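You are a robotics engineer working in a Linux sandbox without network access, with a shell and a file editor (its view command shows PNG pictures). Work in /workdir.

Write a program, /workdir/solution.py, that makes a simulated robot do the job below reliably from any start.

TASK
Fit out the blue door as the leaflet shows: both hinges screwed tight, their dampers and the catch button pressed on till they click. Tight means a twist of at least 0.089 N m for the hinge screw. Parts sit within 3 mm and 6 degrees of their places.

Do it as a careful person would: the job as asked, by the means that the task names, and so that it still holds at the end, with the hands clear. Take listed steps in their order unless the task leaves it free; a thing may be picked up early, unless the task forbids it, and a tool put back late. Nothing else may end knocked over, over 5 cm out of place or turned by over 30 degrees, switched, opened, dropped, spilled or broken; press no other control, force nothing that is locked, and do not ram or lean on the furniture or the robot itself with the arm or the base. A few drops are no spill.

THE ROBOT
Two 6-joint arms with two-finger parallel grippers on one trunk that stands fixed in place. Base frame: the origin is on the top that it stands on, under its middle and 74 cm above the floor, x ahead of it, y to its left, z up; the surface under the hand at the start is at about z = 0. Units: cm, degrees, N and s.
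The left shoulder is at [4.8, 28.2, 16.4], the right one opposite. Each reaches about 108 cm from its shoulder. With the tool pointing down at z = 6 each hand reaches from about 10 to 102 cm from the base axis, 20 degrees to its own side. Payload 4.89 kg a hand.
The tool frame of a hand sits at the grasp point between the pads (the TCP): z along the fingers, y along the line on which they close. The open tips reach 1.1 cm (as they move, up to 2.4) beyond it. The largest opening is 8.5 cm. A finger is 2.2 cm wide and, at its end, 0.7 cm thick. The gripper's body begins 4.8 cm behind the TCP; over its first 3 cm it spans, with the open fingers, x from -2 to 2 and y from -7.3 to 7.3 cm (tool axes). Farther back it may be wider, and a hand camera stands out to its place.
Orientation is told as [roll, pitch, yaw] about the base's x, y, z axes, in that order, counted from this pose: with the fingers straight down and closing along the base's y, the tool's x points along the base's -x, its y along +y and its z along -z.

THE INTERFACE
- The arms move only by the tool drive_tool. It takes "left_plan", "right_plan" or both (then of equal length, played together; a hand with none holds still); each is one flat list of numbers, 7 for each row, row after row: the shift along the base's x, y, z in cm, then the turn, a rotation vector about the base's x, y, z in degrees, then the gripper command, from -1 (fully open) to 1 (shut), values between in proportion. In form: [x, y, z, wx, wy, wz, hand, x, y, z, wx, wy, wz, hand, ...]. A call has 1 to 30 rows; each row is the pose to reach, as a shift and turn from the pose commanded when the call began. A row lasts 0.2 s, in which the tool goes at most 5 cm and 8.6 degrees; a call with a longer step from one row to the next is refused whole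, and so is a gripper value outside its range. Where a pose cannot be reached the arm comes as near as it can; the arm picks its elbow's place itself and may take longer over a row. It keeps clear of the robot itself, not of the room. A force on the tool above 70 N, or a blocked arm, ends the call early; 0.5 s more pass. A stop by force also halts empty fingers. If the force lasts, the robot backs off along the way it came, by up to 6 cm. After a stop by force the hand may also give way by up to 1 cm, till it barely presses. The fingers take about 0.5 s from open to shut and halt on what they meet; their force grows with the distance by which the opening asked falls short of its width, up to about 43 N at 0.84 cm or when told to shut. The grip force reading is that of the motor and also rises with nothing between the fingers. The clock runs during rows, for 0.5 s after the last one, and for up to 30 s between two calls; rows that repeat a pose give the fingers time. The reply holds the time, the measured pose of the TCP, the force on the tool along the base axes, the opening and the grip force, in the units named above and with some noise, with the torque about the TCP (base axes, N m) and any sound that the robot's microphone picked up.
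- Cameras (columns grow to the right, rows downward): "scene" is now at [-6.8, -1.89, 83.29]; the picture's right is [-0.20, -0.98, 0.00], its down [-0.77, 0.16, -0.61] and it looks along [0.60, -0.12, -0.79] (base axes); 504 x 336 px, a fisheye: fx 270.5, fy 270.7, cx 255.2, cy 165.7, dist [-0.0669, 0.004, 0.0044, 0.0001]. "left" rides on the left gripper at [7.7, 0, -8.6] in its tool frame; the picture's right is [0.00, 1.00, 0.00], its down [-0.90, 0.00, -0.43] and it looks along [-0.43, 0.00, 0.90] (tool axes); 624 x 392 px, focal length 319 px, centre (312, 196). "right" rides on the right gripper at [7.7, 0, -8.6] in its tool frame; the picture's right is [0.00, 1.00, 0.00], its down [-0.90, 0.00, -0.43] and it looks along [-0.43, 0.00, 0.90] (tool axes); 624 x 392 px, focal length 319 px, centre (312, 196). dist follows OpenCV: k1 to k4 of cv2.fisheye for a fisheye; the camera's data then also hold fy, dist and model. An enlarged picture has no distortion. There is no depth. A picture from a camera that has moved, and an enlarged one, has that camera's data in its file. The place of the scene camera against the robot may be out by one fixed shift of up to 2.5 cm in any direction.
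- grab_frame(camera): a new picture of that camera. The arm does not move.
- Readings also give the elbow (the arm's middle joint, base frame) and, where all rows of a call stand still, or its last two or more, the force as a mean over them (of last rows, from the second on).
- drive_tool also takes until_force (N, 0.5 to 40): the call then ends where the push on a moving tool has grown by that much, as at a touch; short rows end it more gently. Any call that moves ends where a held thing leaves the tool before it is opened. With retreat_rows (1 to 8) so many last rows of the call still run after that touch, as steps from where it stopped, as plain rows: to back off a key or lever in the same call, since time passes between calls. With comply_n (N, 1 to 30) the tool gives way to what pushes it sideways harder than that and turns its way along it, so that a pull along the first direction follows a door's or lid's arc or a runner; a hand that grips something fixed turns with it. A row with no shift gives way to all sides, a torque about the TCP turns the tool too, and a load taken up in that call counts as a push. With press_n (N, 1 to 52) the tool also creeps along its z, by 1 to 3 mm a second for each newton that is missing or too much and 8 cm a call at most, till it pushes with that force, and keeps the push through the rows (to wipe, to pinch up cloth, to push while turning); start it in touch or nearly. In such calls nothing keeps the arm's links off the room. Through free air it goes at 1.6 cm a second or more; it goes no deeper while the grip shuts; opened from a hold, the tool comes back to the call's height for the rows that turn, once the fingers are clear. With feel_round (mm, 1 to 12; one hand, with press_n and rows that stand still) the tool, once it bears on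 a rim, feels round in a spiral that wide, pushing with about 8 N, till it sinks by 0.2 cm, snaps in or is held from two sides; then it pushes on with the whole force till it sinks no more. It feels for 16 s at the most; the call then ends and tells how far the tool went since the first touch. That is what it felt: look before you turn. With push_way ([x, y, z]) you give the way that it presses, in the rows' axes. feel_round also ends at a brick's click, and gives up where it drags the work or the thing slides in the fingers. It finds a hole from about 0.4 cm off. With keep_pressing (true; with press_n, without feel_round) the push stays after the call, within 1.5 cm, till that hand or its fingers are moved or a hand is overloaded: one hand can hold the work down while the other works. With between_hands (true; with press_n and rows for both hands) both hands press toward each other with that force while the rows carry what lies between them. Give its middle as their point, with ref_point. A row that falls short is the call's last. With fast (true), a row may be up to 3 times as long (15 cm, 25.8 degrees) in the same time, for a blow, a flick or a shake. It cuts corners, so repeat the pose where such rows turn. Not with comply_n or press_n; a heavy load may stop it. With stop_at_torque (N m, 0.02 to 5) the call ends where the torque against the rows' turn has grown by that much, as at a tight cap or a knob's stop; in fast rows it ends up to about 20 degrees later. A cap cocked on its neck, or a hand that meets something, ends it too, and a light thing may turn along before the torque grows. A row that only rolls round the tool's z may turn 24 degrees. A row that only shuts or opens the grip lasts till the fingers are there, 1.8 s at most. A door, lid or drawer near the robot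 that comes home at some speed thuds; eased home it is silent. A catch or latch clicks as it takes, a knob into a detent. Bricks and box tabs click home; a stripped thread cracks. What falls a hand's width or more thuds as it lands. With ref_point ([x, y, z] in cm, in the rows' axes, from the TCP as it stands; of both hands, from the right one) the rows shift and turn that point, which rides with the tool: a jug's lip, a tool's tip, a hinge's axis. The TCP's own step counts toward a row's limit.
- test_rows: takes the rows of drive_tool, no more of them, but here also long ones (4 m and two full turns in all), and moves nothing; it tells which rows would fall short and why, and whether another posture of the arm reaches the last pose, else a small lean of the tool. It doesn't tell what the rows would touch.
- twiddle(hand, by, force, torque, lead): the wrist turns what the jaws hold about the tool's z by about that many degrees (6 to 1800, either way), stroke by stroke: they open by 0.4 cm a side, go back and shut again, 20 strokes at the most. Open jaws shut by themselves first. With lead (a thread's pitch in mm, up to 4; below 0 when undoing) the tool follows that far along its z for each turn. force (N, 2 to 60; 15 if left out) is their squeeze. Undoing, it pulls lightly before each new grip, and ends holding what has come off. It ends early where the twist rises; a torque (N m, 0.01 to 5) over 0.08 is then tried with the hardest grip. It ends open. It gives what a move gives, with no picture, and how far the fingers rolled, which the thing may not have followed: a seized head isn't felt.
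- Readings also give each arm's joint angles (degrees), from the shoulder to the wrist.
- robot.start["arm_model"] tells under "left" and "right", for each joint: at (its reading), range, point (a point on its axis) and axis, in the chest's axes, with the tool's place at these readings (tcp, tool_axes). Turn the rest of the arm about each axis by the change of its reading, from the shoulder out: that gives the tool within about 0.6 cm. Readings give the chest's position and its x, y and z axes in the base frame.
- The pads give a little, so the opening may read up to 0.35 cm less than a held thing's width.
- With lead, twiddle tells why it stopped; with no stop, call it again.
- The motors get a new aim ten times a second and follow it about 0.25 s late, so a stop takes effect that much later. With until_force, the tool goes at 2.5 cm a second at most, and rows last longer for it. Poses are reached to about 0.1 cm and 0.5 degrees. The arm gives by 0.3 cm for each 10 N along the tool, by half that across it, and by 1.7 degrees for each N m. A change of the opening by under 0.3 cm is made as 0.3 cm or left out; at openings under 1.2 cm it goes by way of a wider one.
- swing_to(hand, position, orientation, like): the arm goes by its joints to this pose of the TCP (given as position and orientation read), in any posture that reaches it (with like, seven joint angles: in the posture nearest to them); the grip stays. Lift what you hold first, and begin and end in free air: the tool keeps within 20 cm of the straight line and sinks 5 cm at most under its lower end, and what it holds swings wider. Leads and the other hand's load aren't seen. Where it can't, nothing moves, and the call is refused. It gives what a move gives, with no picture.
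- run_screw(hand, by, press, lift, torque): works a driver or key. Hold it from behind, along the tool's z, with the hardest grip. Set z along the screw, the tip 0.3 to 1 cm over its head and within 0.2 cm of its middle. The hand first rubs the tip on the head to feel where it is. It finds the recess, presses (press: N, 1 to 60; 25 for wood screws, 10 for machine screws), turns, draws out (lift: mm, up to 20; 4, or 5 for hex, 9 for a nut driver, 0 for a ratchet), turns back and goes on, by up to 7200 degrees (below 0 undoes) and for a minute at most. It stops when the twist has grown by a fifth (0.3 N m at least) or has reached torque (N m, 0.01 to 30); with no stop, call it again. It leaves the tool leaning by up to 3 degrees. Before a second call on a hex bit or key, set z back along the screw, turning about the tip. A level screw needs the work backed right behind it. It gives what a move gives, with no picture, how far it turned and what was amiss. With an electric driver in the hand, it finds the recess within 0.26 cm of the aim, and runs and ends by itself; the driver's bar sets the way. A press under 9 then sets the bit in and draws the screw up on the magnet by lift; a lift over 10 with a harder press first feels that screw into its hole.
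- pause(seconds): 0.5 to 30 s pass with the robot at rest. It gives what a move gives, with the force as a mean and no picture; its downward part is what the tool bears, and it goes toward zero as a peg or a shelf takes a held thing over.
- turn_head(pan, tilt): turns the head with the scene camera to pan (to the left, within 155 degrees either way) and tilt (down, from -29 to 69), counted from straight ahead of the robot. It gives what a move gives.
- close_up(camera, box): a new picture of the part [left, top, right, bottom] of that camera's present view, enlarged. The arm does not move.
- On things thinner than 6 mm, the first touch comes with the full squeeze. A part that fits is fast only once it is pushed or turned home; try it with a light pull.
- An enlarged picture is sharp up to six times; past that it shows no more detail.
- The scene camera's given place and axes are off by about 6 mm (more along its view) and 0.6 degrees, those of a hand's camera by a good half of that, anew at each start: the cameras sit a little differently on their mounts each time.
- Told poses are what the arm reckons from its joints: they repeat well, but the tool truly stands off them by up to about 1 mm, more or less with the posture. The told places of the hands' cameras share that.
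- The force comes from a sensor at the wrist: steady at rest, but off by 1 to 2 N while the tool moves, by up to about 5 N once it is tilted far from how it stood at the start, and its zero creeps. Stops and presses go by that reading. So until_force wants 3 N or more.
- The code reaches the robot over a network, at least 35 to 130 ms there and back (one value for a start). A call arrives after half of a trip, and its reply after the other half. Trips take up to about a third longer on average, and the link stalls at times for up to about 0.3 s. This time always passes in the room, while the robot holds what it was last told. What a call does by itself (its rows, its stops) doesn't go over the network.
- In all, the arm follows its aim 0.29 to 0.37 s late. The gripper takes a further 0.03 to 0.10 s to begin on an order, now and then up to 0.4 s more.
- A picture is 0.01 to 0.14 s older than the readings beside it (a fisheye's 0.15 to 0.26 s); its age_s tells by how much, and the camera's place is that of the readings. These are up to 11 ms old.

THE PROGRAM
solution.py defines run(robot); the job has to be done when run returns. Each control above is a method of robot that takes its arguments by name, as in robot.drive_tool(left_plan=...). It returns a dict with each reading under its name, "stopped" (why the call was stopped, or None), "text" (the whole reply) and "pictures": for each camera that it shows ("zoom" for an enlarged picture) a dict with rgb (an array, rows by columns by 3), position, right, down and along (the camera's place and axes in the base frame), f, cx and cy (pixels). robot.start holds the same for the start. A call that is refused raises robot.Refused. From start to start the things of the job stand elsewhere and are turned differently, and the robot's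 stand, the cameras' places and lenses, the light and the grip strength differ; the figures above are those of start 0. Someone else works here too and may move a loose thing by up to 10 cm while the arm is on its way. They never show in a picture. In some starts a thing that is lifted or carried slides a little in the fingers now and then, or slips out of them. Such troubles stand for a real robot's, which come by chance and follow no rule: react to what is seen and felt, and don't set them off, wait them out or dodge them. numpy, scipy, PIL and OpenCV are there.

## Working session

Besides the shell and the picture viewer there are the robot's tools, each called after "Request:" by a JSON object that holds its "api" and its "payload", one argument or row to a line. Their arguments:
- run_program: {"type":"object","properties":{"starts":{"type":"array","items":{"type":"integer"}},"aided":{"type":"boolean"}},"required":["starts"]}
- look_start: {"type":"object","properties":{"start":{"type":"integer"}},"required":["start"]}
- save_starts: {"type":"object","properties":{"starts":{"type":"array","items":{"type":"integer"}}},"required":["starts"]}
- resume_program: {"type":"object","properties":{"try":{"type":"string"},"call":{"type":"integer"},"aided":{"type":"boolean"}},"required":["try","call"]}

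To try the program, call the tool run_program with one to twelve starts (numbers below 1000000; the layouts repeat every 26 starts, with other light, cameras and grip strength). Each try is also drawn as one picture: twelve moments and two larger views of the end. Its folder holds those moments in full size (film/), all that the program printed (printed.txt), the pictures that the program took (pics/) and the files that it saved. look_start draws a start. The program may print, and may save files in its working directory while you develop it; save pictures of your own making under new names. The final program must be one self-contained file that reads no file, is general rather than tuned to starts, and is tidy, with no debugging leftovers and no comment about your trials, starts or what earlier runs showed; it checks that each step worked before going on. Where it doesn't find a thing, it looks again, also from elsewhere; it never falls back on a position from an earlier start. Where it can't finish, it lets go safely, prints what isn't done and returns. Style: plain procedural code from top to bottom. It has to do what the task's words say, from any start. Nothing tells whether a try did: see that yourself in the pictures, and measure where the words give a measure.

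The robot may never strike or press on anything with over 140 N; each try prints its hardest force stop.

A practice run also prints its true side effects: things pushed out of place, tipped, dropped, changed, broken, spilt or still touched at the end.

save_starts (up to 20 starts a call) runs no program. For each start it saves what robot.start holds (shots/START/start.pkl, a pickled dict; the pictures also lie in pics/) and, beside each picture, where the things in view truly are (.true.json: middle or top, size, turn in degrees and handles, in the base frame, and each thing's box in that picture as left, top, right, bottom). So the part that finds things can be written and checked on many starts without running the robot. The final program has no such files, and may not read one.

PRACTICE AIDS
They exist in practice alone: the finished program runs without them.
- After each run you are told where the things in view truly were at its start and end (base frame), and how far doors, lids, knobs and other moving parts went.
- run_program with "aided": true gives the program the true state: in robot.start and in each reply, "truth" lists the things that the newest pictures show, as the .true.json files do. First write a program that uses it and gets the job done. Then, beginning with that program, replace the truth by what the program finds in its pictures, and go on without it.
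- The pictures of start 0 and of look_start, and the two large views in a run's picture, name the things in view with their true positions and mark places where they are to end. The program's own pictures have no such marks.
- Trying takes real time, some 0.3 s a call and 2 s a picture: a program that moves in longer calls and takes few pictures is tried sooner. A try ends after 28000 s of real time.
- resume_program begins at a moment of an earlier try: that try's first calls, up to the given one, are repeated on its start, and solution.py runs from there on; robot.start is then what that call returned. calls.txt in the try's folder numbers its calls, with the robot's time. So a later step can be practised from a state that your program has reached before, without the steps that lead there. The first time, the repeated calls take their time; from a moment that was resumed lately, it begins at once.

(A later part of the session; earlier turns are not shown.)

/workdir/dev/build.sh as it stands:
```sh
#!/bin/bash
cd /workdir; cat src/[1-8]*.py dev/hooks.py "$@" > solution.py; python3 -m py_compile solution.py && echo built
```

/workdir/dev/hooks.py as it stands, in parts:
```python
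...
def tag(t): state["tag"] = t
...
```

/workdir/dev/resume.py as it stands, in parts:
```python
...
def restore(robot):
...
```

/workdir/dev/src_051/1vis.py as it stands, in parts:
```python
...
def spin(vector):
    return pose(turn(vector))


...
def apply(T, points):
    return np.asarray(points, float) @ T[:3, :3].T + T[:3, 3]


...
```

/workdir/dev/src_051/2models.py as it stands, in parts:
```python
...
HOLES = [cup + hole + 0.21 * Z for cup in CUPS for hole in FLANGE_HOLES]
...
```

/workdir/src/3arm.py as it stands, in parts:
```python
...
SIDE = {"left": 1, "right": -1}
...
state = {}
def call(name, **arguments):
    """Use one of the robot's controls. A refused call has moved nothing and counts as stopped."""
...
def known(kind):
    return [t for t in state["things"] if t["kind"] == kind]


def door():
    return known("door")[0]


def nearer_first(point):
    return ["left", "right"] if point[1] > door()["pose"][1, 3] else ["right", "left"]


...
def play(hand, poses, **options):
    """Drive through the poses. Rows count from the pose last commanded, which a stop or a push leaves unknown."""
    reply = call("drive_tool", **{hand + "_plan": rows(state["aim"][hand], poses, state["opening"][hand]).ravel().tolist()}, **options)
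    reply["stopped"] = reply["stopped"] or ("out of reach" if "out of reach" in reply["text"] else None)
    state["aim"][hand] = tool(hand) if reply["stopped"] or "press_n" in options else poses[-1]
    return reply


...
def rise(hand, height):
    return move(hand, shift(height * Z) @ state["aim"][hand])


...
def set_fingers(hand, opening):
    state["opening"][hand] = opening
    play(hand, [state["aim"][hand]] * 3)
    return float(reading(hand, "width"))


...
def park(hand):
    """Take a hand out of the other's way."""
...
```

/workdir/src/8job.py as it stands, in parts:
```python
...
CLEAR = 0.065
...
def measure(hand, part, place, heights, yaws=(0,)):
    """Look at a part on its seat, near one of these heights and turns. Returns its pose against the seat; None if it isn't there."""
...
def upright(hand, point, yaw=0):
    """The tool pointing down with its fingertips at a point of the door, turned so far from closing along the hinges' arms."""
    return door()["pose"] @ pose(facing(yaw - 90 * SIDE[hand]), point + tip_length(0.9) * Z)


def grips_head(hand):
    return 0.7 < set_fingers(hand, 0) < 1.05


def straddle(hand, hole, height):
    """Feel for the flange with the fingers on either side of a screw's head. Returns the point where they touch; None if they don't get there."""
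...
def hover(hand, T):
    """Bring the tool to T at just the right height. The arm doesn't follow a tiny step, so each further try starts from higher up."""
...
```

```bash
cd /workdir; grep -E "^[0-9]+ tighten" runs/058_start193/log.txt | sed -n '75,135p' | sed -E 's/J \[.*\]//; s/ +/ /g' | cut -c1-190
```

```text
924 tighten l t 1489.2 n 6 p [42.74 4.51 4.56] o [0.2, -0.2, -59.0] F [0.6, 0.2, 0.0] Tq [-0.01, 0.1, -0.03] w 1.44 g 0.0 | 
925 tighten l t 1491.1 n 6 p [42.74 4.51 4.54] o [0.2, -0.2, -59.0] F [0.4, 0.1, -0.1] Tq [0.01, 0.06, 0.0] w 1.44 g 0.1 | 
926 tighten l t 1493.1 n 6 p [42.75 4.5 4.51] o [0.2, -0.2, -59.0] F [0.9, 0.0, 0.2] Tq [-0.01, 0.12, -0.02] w 1.44 g 0.0 | 
927 tighten l t 1494.6 n 3 p [42.77 4.51 4.52] o [0.2, -0.2, -59.0] F [1.2, 0.9, 0.0] Tq [-0.03, 0.02, -0.02] w 0.89 g 38.7 | 
928 tighten l t 1496.5 n 6 p [42.79 4.48 4.48] o [0.1, -0.1, -129.0] F [0.6, 0.6, 0.4] Tq [-0.1, 0.05, -0.02] w 0.89 g 39.1 | 
929 tighten l t 1498.0 n 3 p [42.79 4.48 4.47] o [0.1, -0.1, -128.9] F [0.7, 0.3, 0.4] Tq [-0.05, 0.1, -0.02] w 1.44 g 0.0 | 
930 tighten l t 1501.0 n 11 p [42.79 4.47 4.46] o [0.2, -0.2, -59.1] F [0.6, 0.0, 0.5] Tq [0.0, 0.08, 0.0] w 1.44 g 0.0 | 
931 tighten l t 1502.9 n 6 p [42.78 4.47 4.48] o [0.2, -0.2, -59.1] F [1.6, -0.1, 0.6] Tq [0.01, 0.21, -0.02] w 1.44 g 0.1 | 
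932 tighten l t 1504.8 n 3 p [42.77 4.46 4.48] o [0.2, -0.2, -59.1] F [0.1, -1.1, 0.7] Tq [0.06, 0.09, -0.01] w 0.89 g 39.4 | 
933 tighten l t 1506.7 n 6 p [42.78 4.46 4.47] o [0.1, -0.2, -129.2] F [0.9, 0.7, 0.3] Tq [-0.1, 0.17, 0.0] w 0.89 g 38.9 | 
934 tighten l t 1508.3 n 3 p [42.78 4.46 4.46] o [0.1, -0.2, -129.2] F [1.1, 0.2, 0.2] Tq [-0.02, 0.16, -0.02] w 1.44 g 0.1 | 
935 tighten l t 1511.2 n 11 p [42.78 4.44 4.45] o [0.2, -0.3, -59.1] F [1.0, -0.1, 0.3] Tq [0.02, 0.14, -0.03] w 1.44 g 0.0 | 
936 tighten l t 1513.1 n 6 p [42.77 4.45 4.52] o [0.2, -0.3, -59.2] F [0.8, 0.3, 0.6] Tq [-0.03, 0.13, -0.01] w 1.44 g 0.1 | 
937 tighten l t 1514.6 n 3 p [42.78 4.45 4.53] o [0.2, -0.3, -59.1] F [0.4, 0.4, 1.5] Tq [0.03, 0.15, -0.02] w 0.89 g 38.8 | 
938 tighten l t 1516.6 n 6 p [42.77 4.46 4.51] o [0.1, 0.0, -129.1] F [0.8, 0.7, 0.3] Tq [-0.14, 0.1, 0.01] w 0.89 g 38.0 | 
939 tighten l t 1518.1 n 3 p [42.77 4.46 4.5 ] o [0.1, 0.0, -129.1] F [0.7, 0.2, 0.1] Tq [-0.02, 0.1, -0.03] w 1.44 g 0.0 | 
940 tighten l t 1521.0 n 11 p [42.78 4.45 4.49] o [0.2, -0.1, -59.1] F [0.8, 0.7, 0.3] Tq [-0.09, 0.12, -0.01] w 1.44 g 0.1 | 
941 tighten l t 1522.5 n 3 p [42.77 4.46 4.49] o [0.2, -0.1, -59.1] F [0.5, 0.5, 0.7] Tq [0.02, 0.08, 0.02] w 0.89 g 38.7 | 
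942 tighten l t 1523.5 n 9 {'stop_at_torque': 0.092} p [42.78 4.45 4.48] o [0.2, -0.1, -60.3] F [1.0, 0.3, 0.5] Tq [-0.01, 0.17, -0.07] w 0.89 g 38.9 | stopped in row 2 (left hand): the torq
943 tighten l t 1525.0 n 3 p [42.77 4.45 4.48] o [0.2, -0.1, -60.2] F [0.9, -0.1, 0.3] Tq [0.03, 0.13, -0.02] w 1.44 g 0.0 | 
944 tighten l t 1526.3 n 3 p [42.78 4.45 4.48] o [0.1, -0.1, -59.2] F [0.8, 0.1, 0.5] Tq [-0.01, 0.12, -0.02] w 1.44 g 0.1 | 
945 tighten l t 1527.8 n 3 p [42.81 4.43 4.48] o [0.0, -0.1, -58.7] F [-2.0, -0.8, 1.8] Tq [0.02, 0.19, 0.01] w 0.89 g 38.5 | 
946 tighten l t 1534.5 n 30 p [42.77 4.44 4.46] o [-0.1, 0.1, -128.7] F [1.0, -0.5, 0.3] Tq [0.08, 0.16, -0.03] w 0.89 g 39.1 | 
947 tighten l t 1536.1 n 3 p [42.77 4.44 4.46] o [-0.1, 0.1, -128.7] F [1.0, -0.4, 0.5] Tq [0.04, 0.14, -0.04] w 1.44 g 0.1 | 
948 tighten l t 1539.2 n 11 p [42.85 4.44 4.51] o [0.0, 0.1, -59.0] F [0.7, -0.2, 0.1] Tq [0.04, 0.1, -0.02] w 1.44 g 0.2 | 
949 tighten l t 1540.7 n 3 p [42.85 4.44 4.51] o [0.0, 0.1, -58.9] F [0.9, -0.2, 0.1] Tq [0.05, 0.14, 0.0] w 0.89 g 38.9 | 
950 tighten l t 1547.4 n 30 p [42.8 4.45 4.49] o [-0.2, -0.1, -128.9] F [1.2, 0.2, -0.1] Tq [-0.03, 0.17, 0.01] w 0.89 g 38.6 | 
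951 tighten l t 1549.0 n 3 p [42.8 4.45 4.49] o [-0.2, -0.1, -128.9] F [1.2, 0.4, -0.2] Tq [-0.05, 0.17, -0.01] w 1.44 g 0.1 | 
952 tighten l t 1551.9 n 11 p [42.81 4.45 4.47] o [-0.2, -0.1, -59.0] F [1.3, 0.2, 0.5] Tq [-0.02, 0.19, -0.01] w 1.44 g 0.0 | 
953 tighten l t 1553.8 n 6 p [42.8 4.45 4.59] o [-0.2, -0.1, -59.1] F [0.7, 0.2, 1.3] Tq [-0.03, 0.08, -0.02] w 1.44 g 0.0 | 
954 tighten l t 1555.8 n 6 p [42.88 4.48 4.5 ] o [-0.2, -0.1, -59.1] F [0.7, -0.3, 0.4] Tq [0.06, 0.09, -0.01] w 1.44 g 0.1 | 
955 tighten l t 1557.3 n 3 p [42.86 4.47 4.5 ] o [-0.2, -0.1, -59.0] F [-0.2, -0.9, 0.4] Tq [0.09, 0.11, 0.02] w 0.89 g 38.9 | 
956 tighten l t 1564.0 n 30 p [42.82 4.47 4.48] o [0.0, -0.3, -129.0] F [0.2, 0.2, 0.8] Tq [-0.01, 0.12, 0.01] w 0.89 g 38.3 | 
957 tighten l t 1565.5 n 3 p [42.82 4.46 4.48] o [0.0, -0.3, -129.0] F [0.9, 0.1, 0.8] Tq [-0.02, 0.13, -0.02] w 1.44 g 0.0 | 
958 tighten l t 1568.5 n 11 p [42.86 4.46 4.48] o [-0.2, 0.1, -58.8] F [0.8, -0.3, 0.4] Tq [0.05, 0.11, -0.03] w 1.44 g 0.0 | 
959 tighten l t 1570.0 n 3 p [42.86 4.46 4.48] o [-0.1, 0.1, -58.8] F [1.1, 0.3, 0.6] Tq [-0.01, 0.08, 0.0] w 0.89 g 38.8 | 
960 tighten l t 1576.8 n 30 p [42.82 4.46 4.48] o [-0.2, 0.0, -128.8] F [0.8, -0.5, 0.0] Tq [0.09, 0.11, 0.02] w 0.89 g 38.5 | 
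961 tighten l t 1578.3 n 3 p [42.82 4.46 4.47] o [-0.3, 0.0, -128.9] F [0.9, -0.5, -0.2] Tq [0.09, 0.13, -0.02] w 1.44 g 0.1 | 
962 tighten l t 1579.6 n 3 p [42.82 4.46 4.47] o [-0.3, 0.0, -128.9] F [0.7, -0.6, -0.2] Tq [0.1, 0.1, -0.02] w 1.44 g 0.0 | 
963 tighten l t 1581.1 n 4 p [42.86 4.46 7.56] o [-0.1, 0.0, -128.9] F [0.1, -0.4, -0.7] Tq [0.05, 0.02, -0.03] w 1.44 g 0.0 | 
1030 tighten r t 1708.7 n 7 p [42. -7.27 4.55] o [-0.2, -0.1, 120.7] F [1.2, 0.4, -1.0] Tq [-0.04, 0.19, -0.04] w 1.44 g 0.1 | 
1031 tighten r t 1710.6 n 6 p [42. -7.27 4.52] o [-0.2, -0.1, 120.7] F [1.4, 1.1, -1.1] Tq [-0.13, 0.2, -0.03] w 1.44 g 0.1 | 
1032 tighten r t 1712.1 n 3 p [41.98 -7.28 4.52] o [-0.1, -0.1, 120.7] F [0.5, 0.5, -0.7] Tq [-0.15, 0.22, -0.02] w 0.89 g 39.1 | 
1033 tighten r t 1714.0 n 6 p [42. -7.29 4.48] o [-0.2, 0.1, 50.7] F [1.1, 1.2, -1.1] Tq [-0.15, 0.15, -0.05] w 0.89 g 39.2 | 
1034 tighten r t 1715.6 n 3 p [42. -7.3 4.47] o [-0.2, 0.1, 50.7] F [0.6, 1.2, -0.9] Tq [-0.18, 0.09, -0.04] w 1.44 g 0.2 | 
1035 tighten r t 1718.5 n 11 p [42. -7.3 4.45] o [-0.2, 0.1, 120.8] F [0.9, 0.9, -1.1] Tq [-0.12, 0.14, -0.03] w 1.44 g 0.1 | 
1036 tighten r t 1720.4 n 6 p [41.99 -7.27 4.55] o [-0.2, 0.1, 120.8] F [1.4, 0.5, -0.3] Tq [-0.06, 0.19, -0.04] w 1.44 g 0.1 | 
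1037 tighten r t 1722.3 n 6 p [41.98 -7.28 4.49] o [-0.2, 0.1, 120.8] F [1.2, 0.3, -0.4] Tq [-0.02, 0.19, -0.03] w 1.44 g 0.1 | 
1038 tighten r t 1723.9 n 3 p [41.98 -7.29 4.5 ] o [-0.1, 0.1, 120.8] F [0.8, 0.1, -0.1] Tq [-0.03, 0.23, -0.03] w 0.89 g 38.9 | 
1039 tighten r t 1725.8 n 6 p [41.99 -7.28 4.47] o [-0.1, 0.1, 51.0] F [0.8, 0.5, -0.1] Tq [-0.03, 0.18, -0.02] w 0.89 g 38.6 | 
1040 tighten r t 1727.7 n 3 p [41.99 -7.28 4.47] o [-0.1, 0.1, 50.8] F [1.7, 0.6, -0.9] Tq [-0.06, 0.27, -0.02] w 1.44 g 0.1 | 
1041 tighten r t 1730.7 n 11 p [41.99 -7.29 4.44] o [-0.1, 0.1, 120.9] F [1.1, 0.8, -0.6] Tq [-0.09, 0.18, -0.03] w 1.44 g 0.1 | 
1042 tighten r t 1732.6 n 6 p [41.99 -7.28 4.45] o [-0.1, 0.1, 120.9] F [1.2, -0.2, -0.7] Tq [0.03, 0.18, -0.03] w 1.44 g 0.0 | 
1043 tighten r t 1734.5 n 6 p [41.99 -7.28 4.49] o [-0.1, 0.1, 120.9] F [1.4, 0.7, -0.7] Tq [-0.11, 0.2, -0.03] w 1.44 g 0.0 | 
1044 tighten r t 1736.0 n 3 p [41.98 -7.29 4.49] o [-0.1, 0.1, 120.9] F [0.5, 0.2, -0.5] Tq [-0.11, 0.21, -0.03] w 0.89 g 38.9 | 
1045 tighten r t 1738.0 n 6 p [41.98 -7.29 4.46] o [-0.2, 0.1, 50.8] F [1.3, 0.7, -0.4] Tq [-0.09, 0.18, -0.03] w 0.89 g 38.9 | 
1046 tighten r t 1739.5 n 3 p [41.99 -7.29 4.5 ] o [-0.2, 0.1, 50.8] F [1.5, 0.7, -0.3] Tq [-0.1, 0.22, -0.03] w 1.44 g 0.0 | 
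1047 tighten r t 1742.4 n 11 p [41.98 -7.29 4.47] o [-0.1, 0.1, 120.9] F [1.6, 1.2, -0.5] Tq [-0.16, 0.23, -0.03] w 1.44 g 0.1 | 
1048 tighten r t 1744.3 n 6 p [41.98 -7.29 4.58] o [-0.1, 0.1, 120.8] F [1.7, 0.4, -0.6] Tq [-0.07, 0.26, -0.02] w 1.44 g 0.2 | 
1049 tighten r t 1746.2 n 6 p [42. -7.3 4.51] o [-0.1, 0.1, 120.8] F [1.5, 0.5, -0.4] Tq [-0.07, 0.22, -0.04] w 1.44 g 0.0 | 
1050 tighten r t 1747.8 n 3 p [42. -7.31 4.52] o [-0.1, 0.1, 120.8] F [0.7, 0.5, 0.9] Tq [-0.1, 0.22, -0.04] w 0.89 g 39.0 | 
```

```bash
cd /workdir && cat > dev/x_level.py <<'EOF'
def true_yaw(hand, hole):
    r = call("grab_frame", camera=hand)
    p = apply(door()["pose"], hole)
    ts = [t for t in r["truth"] if t["name"] == "hinge screw"]
    t = min(ts, key=lambda t: np.linalg.norm(np.array(t["centre"][:2]) - p[:2]))
    return t["yaw"]
def run(robot):
    restore(robot)
    for hole in HOLES:
        screw = min(known("screw"), key=lambda s: np.linalg.norm((s["seat"][:3, 3] - hole)[:2]))
        hand = nearer_first(screw["pose"][:3, 3])[0]
        off = measure(hand, screw, hole, [0, 1.0])
        flange = straddle(hand, hole, 0)
        tag("tighten")
        def stroke(deg, step, yaw=35, **o):
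            hover(hand, upright(hand, flange + CLEAR * Z, yaw)); grips_head(hand)
            start, n = state["aim"][hand], int(abs(deg) / step)
            r = play(hand, [start @ spin(deg * s * Z) for s in np.arange(1, n + 1) / n], **o)
            m = re.search(r"stopped in row (\d+)", r["text"])
            set_fingers(hand, 1.4)
            return (true_yaw(hand, hole),) + ((m and int(m[1]),) if o else ())
        print(hand, "start", true_yaw(hand, hole), "undo.089", stroke(-12, 0.4, -10, stop_at_torque=0.089), "loosen", stroke(-30, 5, -20),
              [(limit, stroke(21, 0.7, stop_at_torque=limit)) for limit in (0.03, 0.03, 0.03, 0.06, 0.089, 0.089, 0.10, 0.11)])
        rise(hand, 3)
    for hand in SIDE: park(hand)
EOF
python3 dev/resume.py runs/058_start193/ck1212_damper.pkl dev/x_level.py
```

```text
built
```

Request:
{"api": "resume_program", "payload": {
  "try": "058_start193",
  "call": 1212,
  "aided": true
}}

```text
start 193: the program ran to its end; ended at 2543 s after 284 calls; force stops 0; side effects: none; picture: runs/059_start193/film.png
truly, at the start (base frame, cm): top-box door middle [33.2, -0.8, 0.9], turned -94.0 degrees; concealed hinge middle [28.1, 39.5, 1.9], turned 72.0 degrees; concealed hinge middle [26.1, 25.3, 2.2], turned 40.0 degrees; hinge screw middle [49.4, -24.6, 1.2], turned -44.0 degrees; hinge screw middle [47.4, -41.7, 0.4], turned 102.0 degrees; soft-close damper middle [51.3, 15.6, 1.0], turned -65.0 degrees; soft-close damper middle [38.2, 26.9, 1.9], turned -91.0 degrees; hinge leaflet middle [63.0, 43.1, 13.3], turned -92.0 degrees; screw parts board middle [36.0, -29.5, 1.0], turned -90.0 degrees; hinge parts board middle [31.2, 31.8, 1.1], turned -91.0 degrees; stubby screwdriver middle [30.0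, -31.0, 2.6], turned -90.0 degrees
truly, at the end (base frame, cm): top-box door middle [33.3, -0.8, 0.9], turned -94.0 degrees; concealed hinge middle [45.1, -10.2, 2.1], turned -94.0 degrees; concealed hinge middle [46.4, 6.7, 2.1], turned -94.0 degrees; hinge screw middle [41.6, -12.6, 1.6], turned -118.0 degrees; hinge screw middle [43.3, 9.6, 1.6], turned 180.0 degrees; hinge screw middle [42.9, 4.4, 1.6], turned -77.0 degrees; hinge screw middle [42.0, -7.4, 1.6], turned 142.0 degrees; soft-close damper middle [51.3, 15.6, 1.0], turned -65.0 degrees; soft-close damper middle [38.2, 26.9, 1.9], turned -91.0 degrees; catch button middle [35.7, -27.6, 1.9], turned -125.0 degrees; hinge leaflet middle [63.0, 43.1, 13.3], turned -92.0 degrees; stubby screwdriver middle [30.0, -31.0, 2.6], turned -90.0 degrees; hinge parts board middle [31.2, 31.8, 1.1], turned -91.0 degrees; screw parts board middle [36.0, -29.5, 1.0], turned -90.0 degrees
left start 176.0 undo.089 (177.0, 7) loosen (-153.0,) [(0.03, (-165.0, 19)), (0.03, (-177.0, 18)), (0.03, (-177.0, 2)), (0.06, (-178.0, 3)), (0.089, (-180.0, 7)), (0.089, (-180.0, 6)), (0.1, (-180.0, 7)), (0.11, (179.0, 8))]
left start -78.0 undo.089 (-78.0, 3) loosen (-58.0,) [(0.03, (-70.0, 18)), (0.03, (-70.0, 3)), (0.03, (-71.0, 3)), (0.06, (-72.0, 3)), (0.089, (-74.0, 5)), (0.089, (-74.0, 3)), (0.1, (-76.0, 29)), (0.11, (-77.0, None))]
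right start 139.0 undo.089 (148.0, None) loosen (178.0,) [(0.03, (160.0, 27)), (0.03, (147.0, 19)), (0.03, (147.0, 3)), (0.06, (144.0, 9)), (0.089, (143.0, 8)), (0.089, (143.0, 8)), (0.1, (143.0, 12)), (0.11, (142.0, 15))]
right start -119.0 undo.089 (-118.0, None) loosen (-88.0,) [(0.03, (-109.0, None)), (0.03, (-112.0, 6)), (0.03, (-112.0, 2)), (0.06, (-114.0, 4)), (0.089, (-115.0, 3)), (0.089, (-116.0, 3)), (0.1, (-116.0, 3)), (0.11, (-118.0, None))]
```

```bash
cd /workdir && dev/build.sh && cat src/1vis.py
```

```text
built
import itertools

import cv2
import numpy as np
from scipy import ndimage
from scipy.spatial import ConvexHull
from scipy.spatial.transform import Rotation

X, Y, Z = np.eye(3)

# ---------------------------------------------------------------- geometry

def unit(v):
    v = np.asarray(v, float)
    return v / np.linalg.norm(v)


def turn(vector):
    """Rotation matrix of a rotation vector in degrees."""
    return cv2.Rodrigues(np.radians(np.asarray(vector, float)))[0]


def turn_vector(R):
    return Rotation.from_matrix(R).as_rotvec(degrees=True)


def angle(a, b):
    return np.degrees(np.arccos(np.clip(unit(a) @ unit(b), -1, 1)))


def pose(R=np.eye(3), p=(0, 0, 0)):
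    T = np.eye(4)
    T[:3, :3], T[:3, 3] = R, p
    return T


def shift(p):
    return pose(p=p)


def spin(vector):
    return pose(turn(vector))


def inverse(T):
    return pose(T[:3, :3].T, -T[:3, :3].T @ T[:3, 3])


def apply(T, points):
    return np.asarray(points, float) @ T[:3, :3].T + T[:3, 3]


def nudge(x):
    """Pose of six numbers: a shift in cm and a rotation vector in degrees."""
    return pose(turn(x[3:6]), x[:3])

# ---------------------------------------------------------------- shapes

def circle(radius, z, x=0.0, y=0.0, n=32):
    a = np.arange(n) * 2 * np.pi / n
    return np.c_[x + radius * np.cos(a), y + radius * np.sin(a), np.full(n, z)]


def lathe(*rings, x=0.0, y=0.0):
    return np.vstack([circle(r, z, x, y) for r, z in rings])


def block(xs, ys, zs, rounding=0.0):
    r = rounding
    corners = np.array([[x, y, z] for x in (xs[0] + r, xs[1] - r) for y in (ys[0] + r, ys[1] - r) for z in (zs[0] + r, zs[1] - r)])
    if not r:
        return corners
    ways = np.array([unit(w) for w in np.ndindex(3, 3, 3) if max(w) == 2])
    middle = corners.mean(0)
    return np.vstack([c + r * ways * np.sign(c - middle) for c in corners])


def solid(points):
    return {"points": points, "planes": np.unique(ConvexHull(points).equations.round(5), axis=0)}


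def placed(body, T, shrink=0.0):
    """A solid moved by T, with its faces drawn in by shrink."""
    normals = body["planes"][:, :3] @ T[:3, :3].T
    return {"points": apply(T, body["points"]), "planes": np.c_[normals, body["planes"][:, 3] - normals @ T[:3, 3] + shrink]}


def skin(points, spacing):
    """Points all over the faces of a convex solid, its corners included."""
    hull = ConvexHull(points)
    cloud = [points[hull.vertices]]
    for a, b, c in points[hull.simplices]:
        n = int(max(np.linalg.norm([a - b, b - c, c - a], axis=1)) * 2 / spacing) + 1
        cloud.append([a + (b - a) * i / n + (c - a) * j / n for i in range(n + 1) for j in range(n + 1 - i)])
    cloud = np.vstack(cloud)
    return cloud[np.unique((cloud / spacing).round(), axis=0, return_index=True)[1]]


def shape(solids, rims=(), holes=(), sunk=0.1):
    """Convex solids give the outline; rims and holes are closed edges that face the z axis, up to sunk deep."""
    return {"solids": [solid(s) for s in solids], "loops": [(l, 0) for l in rims] + [(l, 1) for l in holes], "sunk": sunk}


def hidden(planes, eye, points, slack):
    """Whether a convex solid, shrunk by slack, lies between the eye and each point."""
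    a = planes[:, :3] @ eye + planes[:, 3] + slack
    b = (points - eye) @ planes[:, :3].T
    with np.errstate(divide="ignore", invalid="ignore"):
        t = -a / b
    enter = np.where(b < 0, t, 0).max(1)
    leave = np.where(b >= 0, t, 1).min(1)
    return enter < np.minimum(leave, 1)

# ---------------------------------------------------------------- pictures

def tones(rgb):
    """Log brightness, warmth (red over blue) and tint (green) of a picture."""
    l = np.log(rgb.astype(np.float32) + 12)
    return np.dstack([l.mean(2), l[..., 0] - l[..., 2], l[..., 1] - (l[..., 0] + l[..., 2]) / 2])


def slopes(view, level):
    if level not in view["slopes"]:
        image = view["tones"] * np.float32([1, 2, 2])
        for _ in range(level):
            image = cv2.pyrDown(image)
        image = cv2.GaussianBlur(image, (0, 0), 0.8)
        image[..., 1:] = cv2.GaussianBlur(image[..., 1:], (0, 0), 0.7)
        view["slopes"][level] = [cv2.Sobel(image, cv2.CV_32F, *d, scale=0.125) for d in ((1, 0), (0, 1))]
    return view["slopes"][level]


def pixels(view, points):
    """Pixels of points given in the camera's frame."""
    return points[..., :2] / points[..., 2:] * view["f"] + view["centre"]


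def project(view, points):
    return pixels(view, apply(inverse(view["camera"]), points))


def sample(image, uv):
    uv = uv.astype(np.float32)
    return cv2.remap(image, uv[..., 0], uv[..., 1], cv2.INTER_LINEAR, borderMode=cv2.BORDER_REPLICATE)


def contour(model, T, view, step):
    """Visible edge points of a model at T in the camera's frame, with outward normals in the picture."""
    eye = inverse(T)[:3, 3]
    loops = []
    for s in model["solids"]:
        seen = apply(T, s["points"])
        rays = seen if seen[:, 2].min() > 1 else s["points"] - eye
        order = cv2.convexHull(np.float32(1000 * rays[:, :2] / rays[:, 2:]), returnPoints=False)[:, 0]
        loops.append((s["points"][order], 0, 0.012))
    loops += [(l, dark, model["sunk"]) for l, dark in model["loops"] if eye[2] - l[0, 2] > 0.3 * np.linalg.norm(eye - l[0])]
    points, normals, darks, slacks = [], [], [], []
    for loop, dark, slack in loops:
        seen = apply(T, loop)
        ahead = np.roll(seen, -1, 0)
        planes = np.cross(seen, ahead)
        length = 2 * np.linalg.norm(planes, axis=1) / np.linalg.norm(seen + ahead, axis=1) + 1e-9
        ends = np.cumsum(length)
        n = max(10, int(ends[-1] / step))
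        s = (np.arange(n) + 0.5) * ends[-1] / n
        i = np.searchsorted(ends, s)
        part = (1 - (ends[i] - s) / length[i])[:, None]
        points.append(loop[i] * (1 - part) + np.roll(loop, -1, 0)[i] * part)
        normals.append(-np.sign(np.sum(planes @ seen.mean(0))) * planes[i, :2] / np.linalg.norm(planes[i, :2], axis=1, keepdims=True))
        darks.append(np.full(n, dark))
        slacks.append(np.full(n, slack))
    points, normals, darks, slacks = (np.concatenate(a) for a in (points, normals, darks, slacks))
    seen = apply(T, points)
    uv = pixels(view, seen)
    keep = (seen[:, 2] > 1) & (uv > 4).all(1) & (uv < np.array(view["tones"].shape[1::-1]) - 5).all(1)
    for s in model["solids"]:
        keep &= ~hidden(s["planes"], eye, points, slacks[:, None])
    for planes in view.get("screens", ()):
        keep &= ~hidden(planes, np.zeros(3), seen, 0.0)
    return points[keep], normals[keep], darks[keep]


def edge_strength(view, uv, normals, darks, reach, n):
    """Contrast across lines of 2n+1 samples that run reach pixels either way along the normals."""
    level = int(np.clip(np.round(np.log2(reach / n)), 0, 3))
    line = uv[:, None] + normals[:, None] * (np.arange(-n, n + 1) * reach / n)[None, :, None]
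    gx, gy = (sample(g, line / 2 ** level) for g in slopes(view, level))
    nx, ny = normals[:, 0, None, None], normals[:, 1, None, None]
    across, along = gx * nx + gy * ny, gy * nx - gx * ny
    strength = np.linalg.norm(across, axis=2) - 0.6 * np.linalg.norm(along, axis=2)
    strength[(darks[:, None] > 0) & (across[..., 0] < 0)] = 0
    return np.maximum(strength, 0)


def find_edges(view, uv, normals, darks, reach):
    """The four clearest edges on each line: their offsets in pixels, and weights from 0 to 1."""
    n = int(np.clip(reach * 1.3, 4, 14))
    s = edge_strength(view, uv, normals, darks, reach, n)
    before, here, after = s[:, :-2], s[:, 1:-1], s[:, 2:]
    peak = np.where((here > before) & (here >= after), here, 0)
    offset = np.arange(1 - n, n) + 0.5 * (before - after) / np.minimum(before - 2 * here + after, -1e-6)
    best = np.argsort(-peak, axis=1)[:, :4]
    peak = np.take_along_axis(peak, best, 1)
    weight = peak ** 2 / (peak ** 2 + 0.03 ** 2) * np.sqrt(peak / (peak[:, :1] + 1e-6))
    return np.take_along_axis(np.clip(offset, -n, n), best, 1) * reach / n, weight


def align(sights, spread, reaches, step=0.12, x=None):
    """Find the numbers x that lay models on the edges in the pictures.

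    A sight is a model, a view and a function of x and the view that gives the model's pose in
    the camera's frame. spread is the doubt about each number, and reaches tell how far (cm)
    edges are sought, pass by pass. Returns x and the share of the outlines that lies on an edge.
    """
    spread = np.asarray(spread, float)
    x = np.zeros(len(spread)) if x is None else x.copy()
    share = 0.0
    for reach in reaches:
        slope, offsets, weights = [], [], []
        for model, view, place in sights:
            T = place(x, view)
            points, normals, darks = contour(model, T, view, max(step, reach / 2))
            if not len(points):
                continue
            seen = apply(T, points)
            uv = pixels(view, seen)
            scale = np.median(seen[:, 2]) / view["f"]
            offset, weight = find_edges(view, uv, normals, darks, max(reach / scale, 2.5))
            moved = [pixels(view, apply(place(x + d, view), points)) - uv for d in np.eye(len(x)) * 1e-3]
            slope.append(np.einsum("kij,ij->ik", np.array(moved), normals) * scale / 1e-3)
            offsets.append(offset * scale)
            weights.append(weight)
        if not slope:
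            return x, 0.0
        J, offsets, weights = np.vstack(slope), np.vstack(offsets), np.vstack(weights)
        dx = np.zeros(len(x))
        for width in reach * np.array([0.6, 0.5, 0.4, 0.33, 0.27, 0.22]):
            near = weights * np.exp(-0.5 * ((offsets - (J @ dx)[:, None]) / width) ** 2)
            w = near / (near.sum(1, keepdims=True) + 0.15)
            trust = 0.1 / width ** 2
            H = trust * J.T @ (J * w.sum(1)[:, None]) + np.diag(spread ** -2)
            dx = np.linalg.solve(H, trust * J.T @ (w * offsets).sum(1) - x / spread ** 2)
        x += dx
        share = near.max(1).mean()
    return x, share


def fit(model, T, views, spread, reaches, frame=None):
    """The pose near T that lays a model on the edges in the views, and the share that then lies on an edge.

    spread is how far it may shift along and turn about the axes of frame.
    """
    free, frame = np.flatnonzero(spread), shift(T[:3, 3]) if frame is None else frame

    def moved(x):
        return frame @ nudge(np.eye(6)[:, free] @ x) @ inverse(frame) @ T

    x, share = align([(model, v, lambda x, view: inverse(view["camera"]) @ moved(x)) for v in views], np.array(spread)[free], reaches, 0.7 * reaches[-1])
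    return moved(x), share


def flat(doubt, degrees=None):
    """The spread of a thing that can only slide and turn where it lies."""
    return [doubt, doubt, 0, 0, 0, 4 * doubt if degrees is None else degrees]
```

```bash
cd /workdir && cat src/5find.py src/6locate.py; cat dev/build.sh
```

```text
# ---------------------------------------------------------------- finding things from above

CELL = 0.2
GROUND = np.dstack([*np.mgrid[10:74:CELL, -62:62:CELL], np.zeros((320, 620))])


def ramp(values, low, high):
    return np.clip((values - low) / (high - low), 0, 1).astype(np.float32)


def against_table(views, channel):
    """How much one of the tones of each pixel exceeds that of the table, which fills most of what each camera sees."""
    table = {hand: np.median([v["tones"][::8, ::8, channel] for v in views if v["hand"] == hand]) for hand in {v["hand"] for v in views}}
    return [cv2.GaussianBlur(v["tones"][..., channel], (0, 0), 1.3) - table[v["hand"]] for v in views]


def mosaic(views, images, height):
    """The images that go with the views, laid on a level plane; NaN where none shows it."""
    total, weight = 0.0, 0.0
    for view, image in zip(views, images):
        uv = project(view, GROUND + height * Z)
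        values = sample(image, uv)
        w = np.clip(np.minimum(uv, np.array(image.shape[::-1]) - 1 - uv).min(2), 0, 60) * ~np.isnan(values)
        total, weight = total + w * np.nan_to_num(values), weight + w
    return np.where(weight > 0, total / (weight + 1e-6), np.nan)


def stencil(size, outlines, margin=0):
    """A mask of convex outlines, given in pixels."""
    mask = np.zeros(size, np.uint8)
    for uv in outlines:
        cv2.fillConvexPoly(mask, cv2.convexHull(np.clip(uv * 8, -1e6, 1e6).round().astype(np.int32)), 1, shift=3)
    return cv2.dilate(mask, np.ones((2 * margin + 1,) * 2, np.uint8)) > 0


def footprint(model, T, margin=0):
    return stencil(GROUND.shape[:2], [(apply(T, s["points"]) - GROUND[0, 0])[:, 1::-1] / CELL for s in model["solids"]], margin)


def silhouette(view, model, T, margin=0):
    seen = [apply(inverse(view["camera"]) @ T, s["points"]) for s in model["solids"]]
    return stencil(view["tones"].shape[:2], [pixels(view, np.maximum(p, [-np.inf, -np.inf, 1])) for p in seen], margin)


def best_cover(likeness, model, yaws, beside=None):
    """The pose on the table at which a model covers what is like it and has the unlike beside it, with a score up to 1."""
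    likeness = np.nan_to_num(likeness, nan=0.5).astype(np.float32)
    half = int(max(np.linalg.norm(s["points"][:, :2], axis=1).max() for s in (beside or model)["solids"]) / CELL) + 7
    found = []
    for yaw in yaws:
        inner, outer = (stencil((2 * half + 1,) * 2, [apply(spin(yaw * Z), s["points"])[:, 1::-1] / CELL + half for s in m["solids"]], margin)
                        for m, margin in ((model, 0), (beside, 0) if beside else (model, 6)))
        outer &= ~inner
        response = cv2.filter2D(likeness, -1, np.float32(inner / inner.sum() - outer / outer.sum()))
        cell = np.unravel_index(response.argmax(), response.shape)
        found.append((pose(turn(yaw * Z), GROUND[cell]), response[cell]))
    return max(found, key=lambda f: f[1])


def find_fixed(views):
    """Find the door, the leaflet, the boards and the driver. Returns their poses by name, for those that were seen."""
    warmth, reaches, found = mosaic(views, against_table(views, 1), BOARD_TOP), [1.5, 1.0, 0.7, 0.5, 0.35], {}

    def better_way_round(kind, T):
        marks = {**SHAPES[kind], "solids": SHAPES[kind]["solids"][1:]}
        return max(((T @ spin(yaw * Z), fit(marks, T @ spin(yaw * Z), views, flat(0.3), [0.7, 0.5])[1]) for yaw in (0, 180)), key=lambda f: f[1])

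    T, score = best_cover(ramp(warmth, -0.3, -0.42), DOOR, range(-90, 90, 3))
    note("door", score)  # DEV
    if score > 0.5:
        found["door"] = better_way_round("door", fit(DOOR, shift(DOOR_TOP * Z) @ T, views, flat(1), reaches)[0])[0]
        warmth[footprint(DOOR, T, 5)] = 0
    T, score = best_cover(ramp(warmth, -0.06, -0.14), LEAFLET_FOOT, range(-45, 46, 3), BEFORE_LEAFLET)
    note("leaflet", score)  # DEV
    if score > 0.3:
        found["leaflet"] = fit(LEAFLET, T, views, flat(0.5), reaches[1:])[0]
        warmth[footprint(LEAFLET, T, 15)] = 0
    black, yellow = (mosaic(views, against_table(views, channel), 2.5) for channel in (0, 2))
    T, score = best_cover(np.maximum(ramp(black, -0.5, -0.7), ramp(yellow, 0.02, 0.08)) * (warmth != 0), DRIVER, range(0, 360, 5))
    note("driver", score)  # DEV
    if score > 0.5:
        found["driver"] = fit(DRIVER, shift(BOARD_TOP * Z) @ T, views, flat(0.5), reaches[2:])[0]
    for _ in range(2):
        T, score = best_cover(ramp(warmth, 0.03, 0.13), BARE_BOARD, range(-90, 90, 3))
        note("board", score)  # DEV
        if score > 0.2:
            warmth[footprint(BARE_BOARD, T)] = 0
            T = fit(BARE_BOARD, T, views, flat(1), reaches)[0]
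            ways = {kind: better_way_round(kind, T) for kind in ("hinge board", "screw board") if kind not in found}
            note(ways.keys(), [w[1] for w in ways.values()])  # DEV
            kind = max(ways, key=lambda k: ways[k][1])
            found[kind] = ways[kind][0]
    return found


def specks(view, warmth):
    """How much each pixel is like a small steel thing: greyer than what is round it, and rich in corners."""
    around = cv2.medianBlur(np.uint8(255 * ramp(warmth, -1, 1)), 41) / 127.5 - 1
    grey = cv2.GaussianBlur(np.float32(around - warmth), (0, 0), 2.5)
    corners = cv2.cornerMinEigenVal(cv2.GaussianBlur(view["tones"][..., 0], (0, 0), 1), 11)
    return np.maximum(grey, 0) * np.sqrt(np.maximum(corners, 0)) / 0.05


def strangeness(view, warmth, kind):
    """How much each pixel is like a part of this kind that isn't known yet."""
    image = specks(view, warmth) if kind == "screw" else ramp(warmth, -0.03, -0.2)
    image[silhouette(view, DOOR, door()["pose"], 4)] = np.nan
    face = silhouette(view, DOOR_FACE, door()["pose"]) & ~silhouette(view, DOOR_MARKS, door()["pose"], 4)
    if face.sum() > 3000:
        image[face] = ramp(warmth[face] - np.median(warmth[face]), 0.07, 0.17)
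    for thing in state["things"]:
        if thing["kind"].endswith("board"):
            image[silhouette(view, BOARD_LABEL, thing["pose"], 3)] *= 0.3
        elif thing is not door():
            image[silhouette(view, thing["shape"], thing["pose"], 4 if thing["kind"] in PARTS else 10)] = np.nan
    return image


def candidates(views, kind):
    """Spots near which the middle of a part of this kind may lie, the likeliest first."""
    likeness = np.nan_to_num(mosaic(views, [strangeness(v, w, kind) for v, w in zip(views, against_table(views, 1))], 1.4))
    likeness[GROUND[..., 0] < 14] = 0
    while True:
        T, score = best_cover(likeness, SHAPES[kind], range(0, 360, 10) if kind in ("hinge", "damper") else [0])
        note("cand", kind, T[:2, 3], score)  # DEV
        if score < (0.08 if kind == "screw" else 0.3):
            return
        yield middle_of(kind, T)[:2]
        likeness[footprint(SHAPES[kind], T, 4)] = 0

# ---------------------------------------------------------------- finding a part from close by

def attitudes(kind):
    """The ways in which a part may lie."""
    if kind in ("screw", "button"):
        return [np.eye(3), turn(180 * Y)] + [turn(yaw * Z) @ turn(tilt * Y) for tilt in (25, 55, 79, 100, 130, 155) for yaw in range(0, 360, 18)]
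    leans = [np.eye(3)] + [turn(22 * turn(way * Z) @ X) for way in range(0, 360, 60)] + [turn(roll * X) for roll in (90, 180, 270)]
    return [turn(yaw * Z) @ lean for lean in leans for yaw in range(0, 360, 15)]


def edge_maps(view):
    """A quarter-size map of the edges that face each of eight ways."""
    gx, gy = slopes(view, 2)
    maps = []
    for way in np.arange(8) * np.pi / 8:
        across, along = (np.linalg.norm(gx * np.cos(a) + gy * np.sin(a), axis=2) for a in (way, way + np.pi / 2))
        strength = np.maximum(across - 0.6 * along, 0)
        maps.append(np.pad(cv2.GaussianBlur(cv2.dilate(np.float32(strength ** 2 / (strength ** 2 + 0.05 ** 2)), np.ones((3, 3))), (0, 0), 1.2), 40))
    return np.array(maps)


def rough_poses(kind, views, centre):
    """For each attitude, the place near centre where the outline best meets the edges in all views; the best first."""
    _, middle, radius = PARTS[kind]
    reach, step = 0.9 + radius / 10, radius / 20
    grid = centre + np.mgrid[-reach:reach:step, -reach:reach:step, -1.2:1.6:step].reshape(3, -1).T
    moves = [np.clip(np.round((project(v, grid) - project(v, centre)) / 4).astype(int), -40, 40) + 40 for v in views]
    maps, found = [edge_maps(v) for v in views], []
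    for R in attitudes(kind):
        score = np.zeros(len(grid))
        for view, moved, edges in zip(views, moves, maps):
            T = inverse(view["camera"]) @ pose(R, centre - R @ middle)
            points, normals, _ = contour({**SHAPES[kind], "loops": []}, T, view, radius / 16)
            ways = np.round(np.arctan2(normals[:, 1], normals[:, 0]) * 8 / np.pi).astype(int) % 8
            cells = np.round(pixels(view, apply(T, points)) / 4).astype(int)
            if len(points):
                score += np.mean([edges[w, v:v + 81, u:u + 81] for w, (u, v) in zip(ways, cells)], 0)[moved[:, 1], moved[:, 0]]
        found.append((score.max(), pose(R, grid[score.argmax()] - R @ middle)))
    return [T for _, T in sorted(found, key=lambda f: -f[0])]


def middle_of(kind, T):
    return apply(T, PARTS[kind][1])


def refit(kind, T, views, spread, frame=None):
    reaches = PARTS[kind][2] * np.array([0.1, 0.08, 0.06, 0.045, 0.035, 0.03])
    return fit(SHAPES[kind], T, views, spread, reaches, shift(middle_of(kind, T)) if frame is None else frame)


def lowest(kind, T):
    return min(apply(T, s["points"])[:, 2].min() for s in SHAPES[kind]["solids"])


def locate(kind, views, centre):
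    """The pose of a part near centre, and the share of its outline that the pictures show."""
    fits = [refit(kind, T, views, [0.5] * 3 + [20] * 3) for T in rough_poses(kind, views, centre)[:6]]
    T, share = max(fits, key=lambda f: f[1])
    if kind == "screw" and abs(angle(T[:3, 2], Z) - LYING) < 13:
        T = pose(turn((LYING - angle(T[:3, 2], Z)) * unit(np.cross(Z, T[:3, 2]))) @ T[:3, :3], T[:3, 3])
        drop = min((level + 0.43 - T[2, 3] for level in (0, BOARD_TOP, DOOR_TOP)), key=abs)
        if abs(drop) < 0.25:
            return refit(kind, shift(drop * Z) @ T, views, flat(0.2, 10))
    return max(fits, key=lambda f: f[1])
#!/bin/bash
cd /workdir; cat src/[1-8]*.py dev/hooks.py "$@" > solution.py; python3 -m py_compile solution.py && echo built
```

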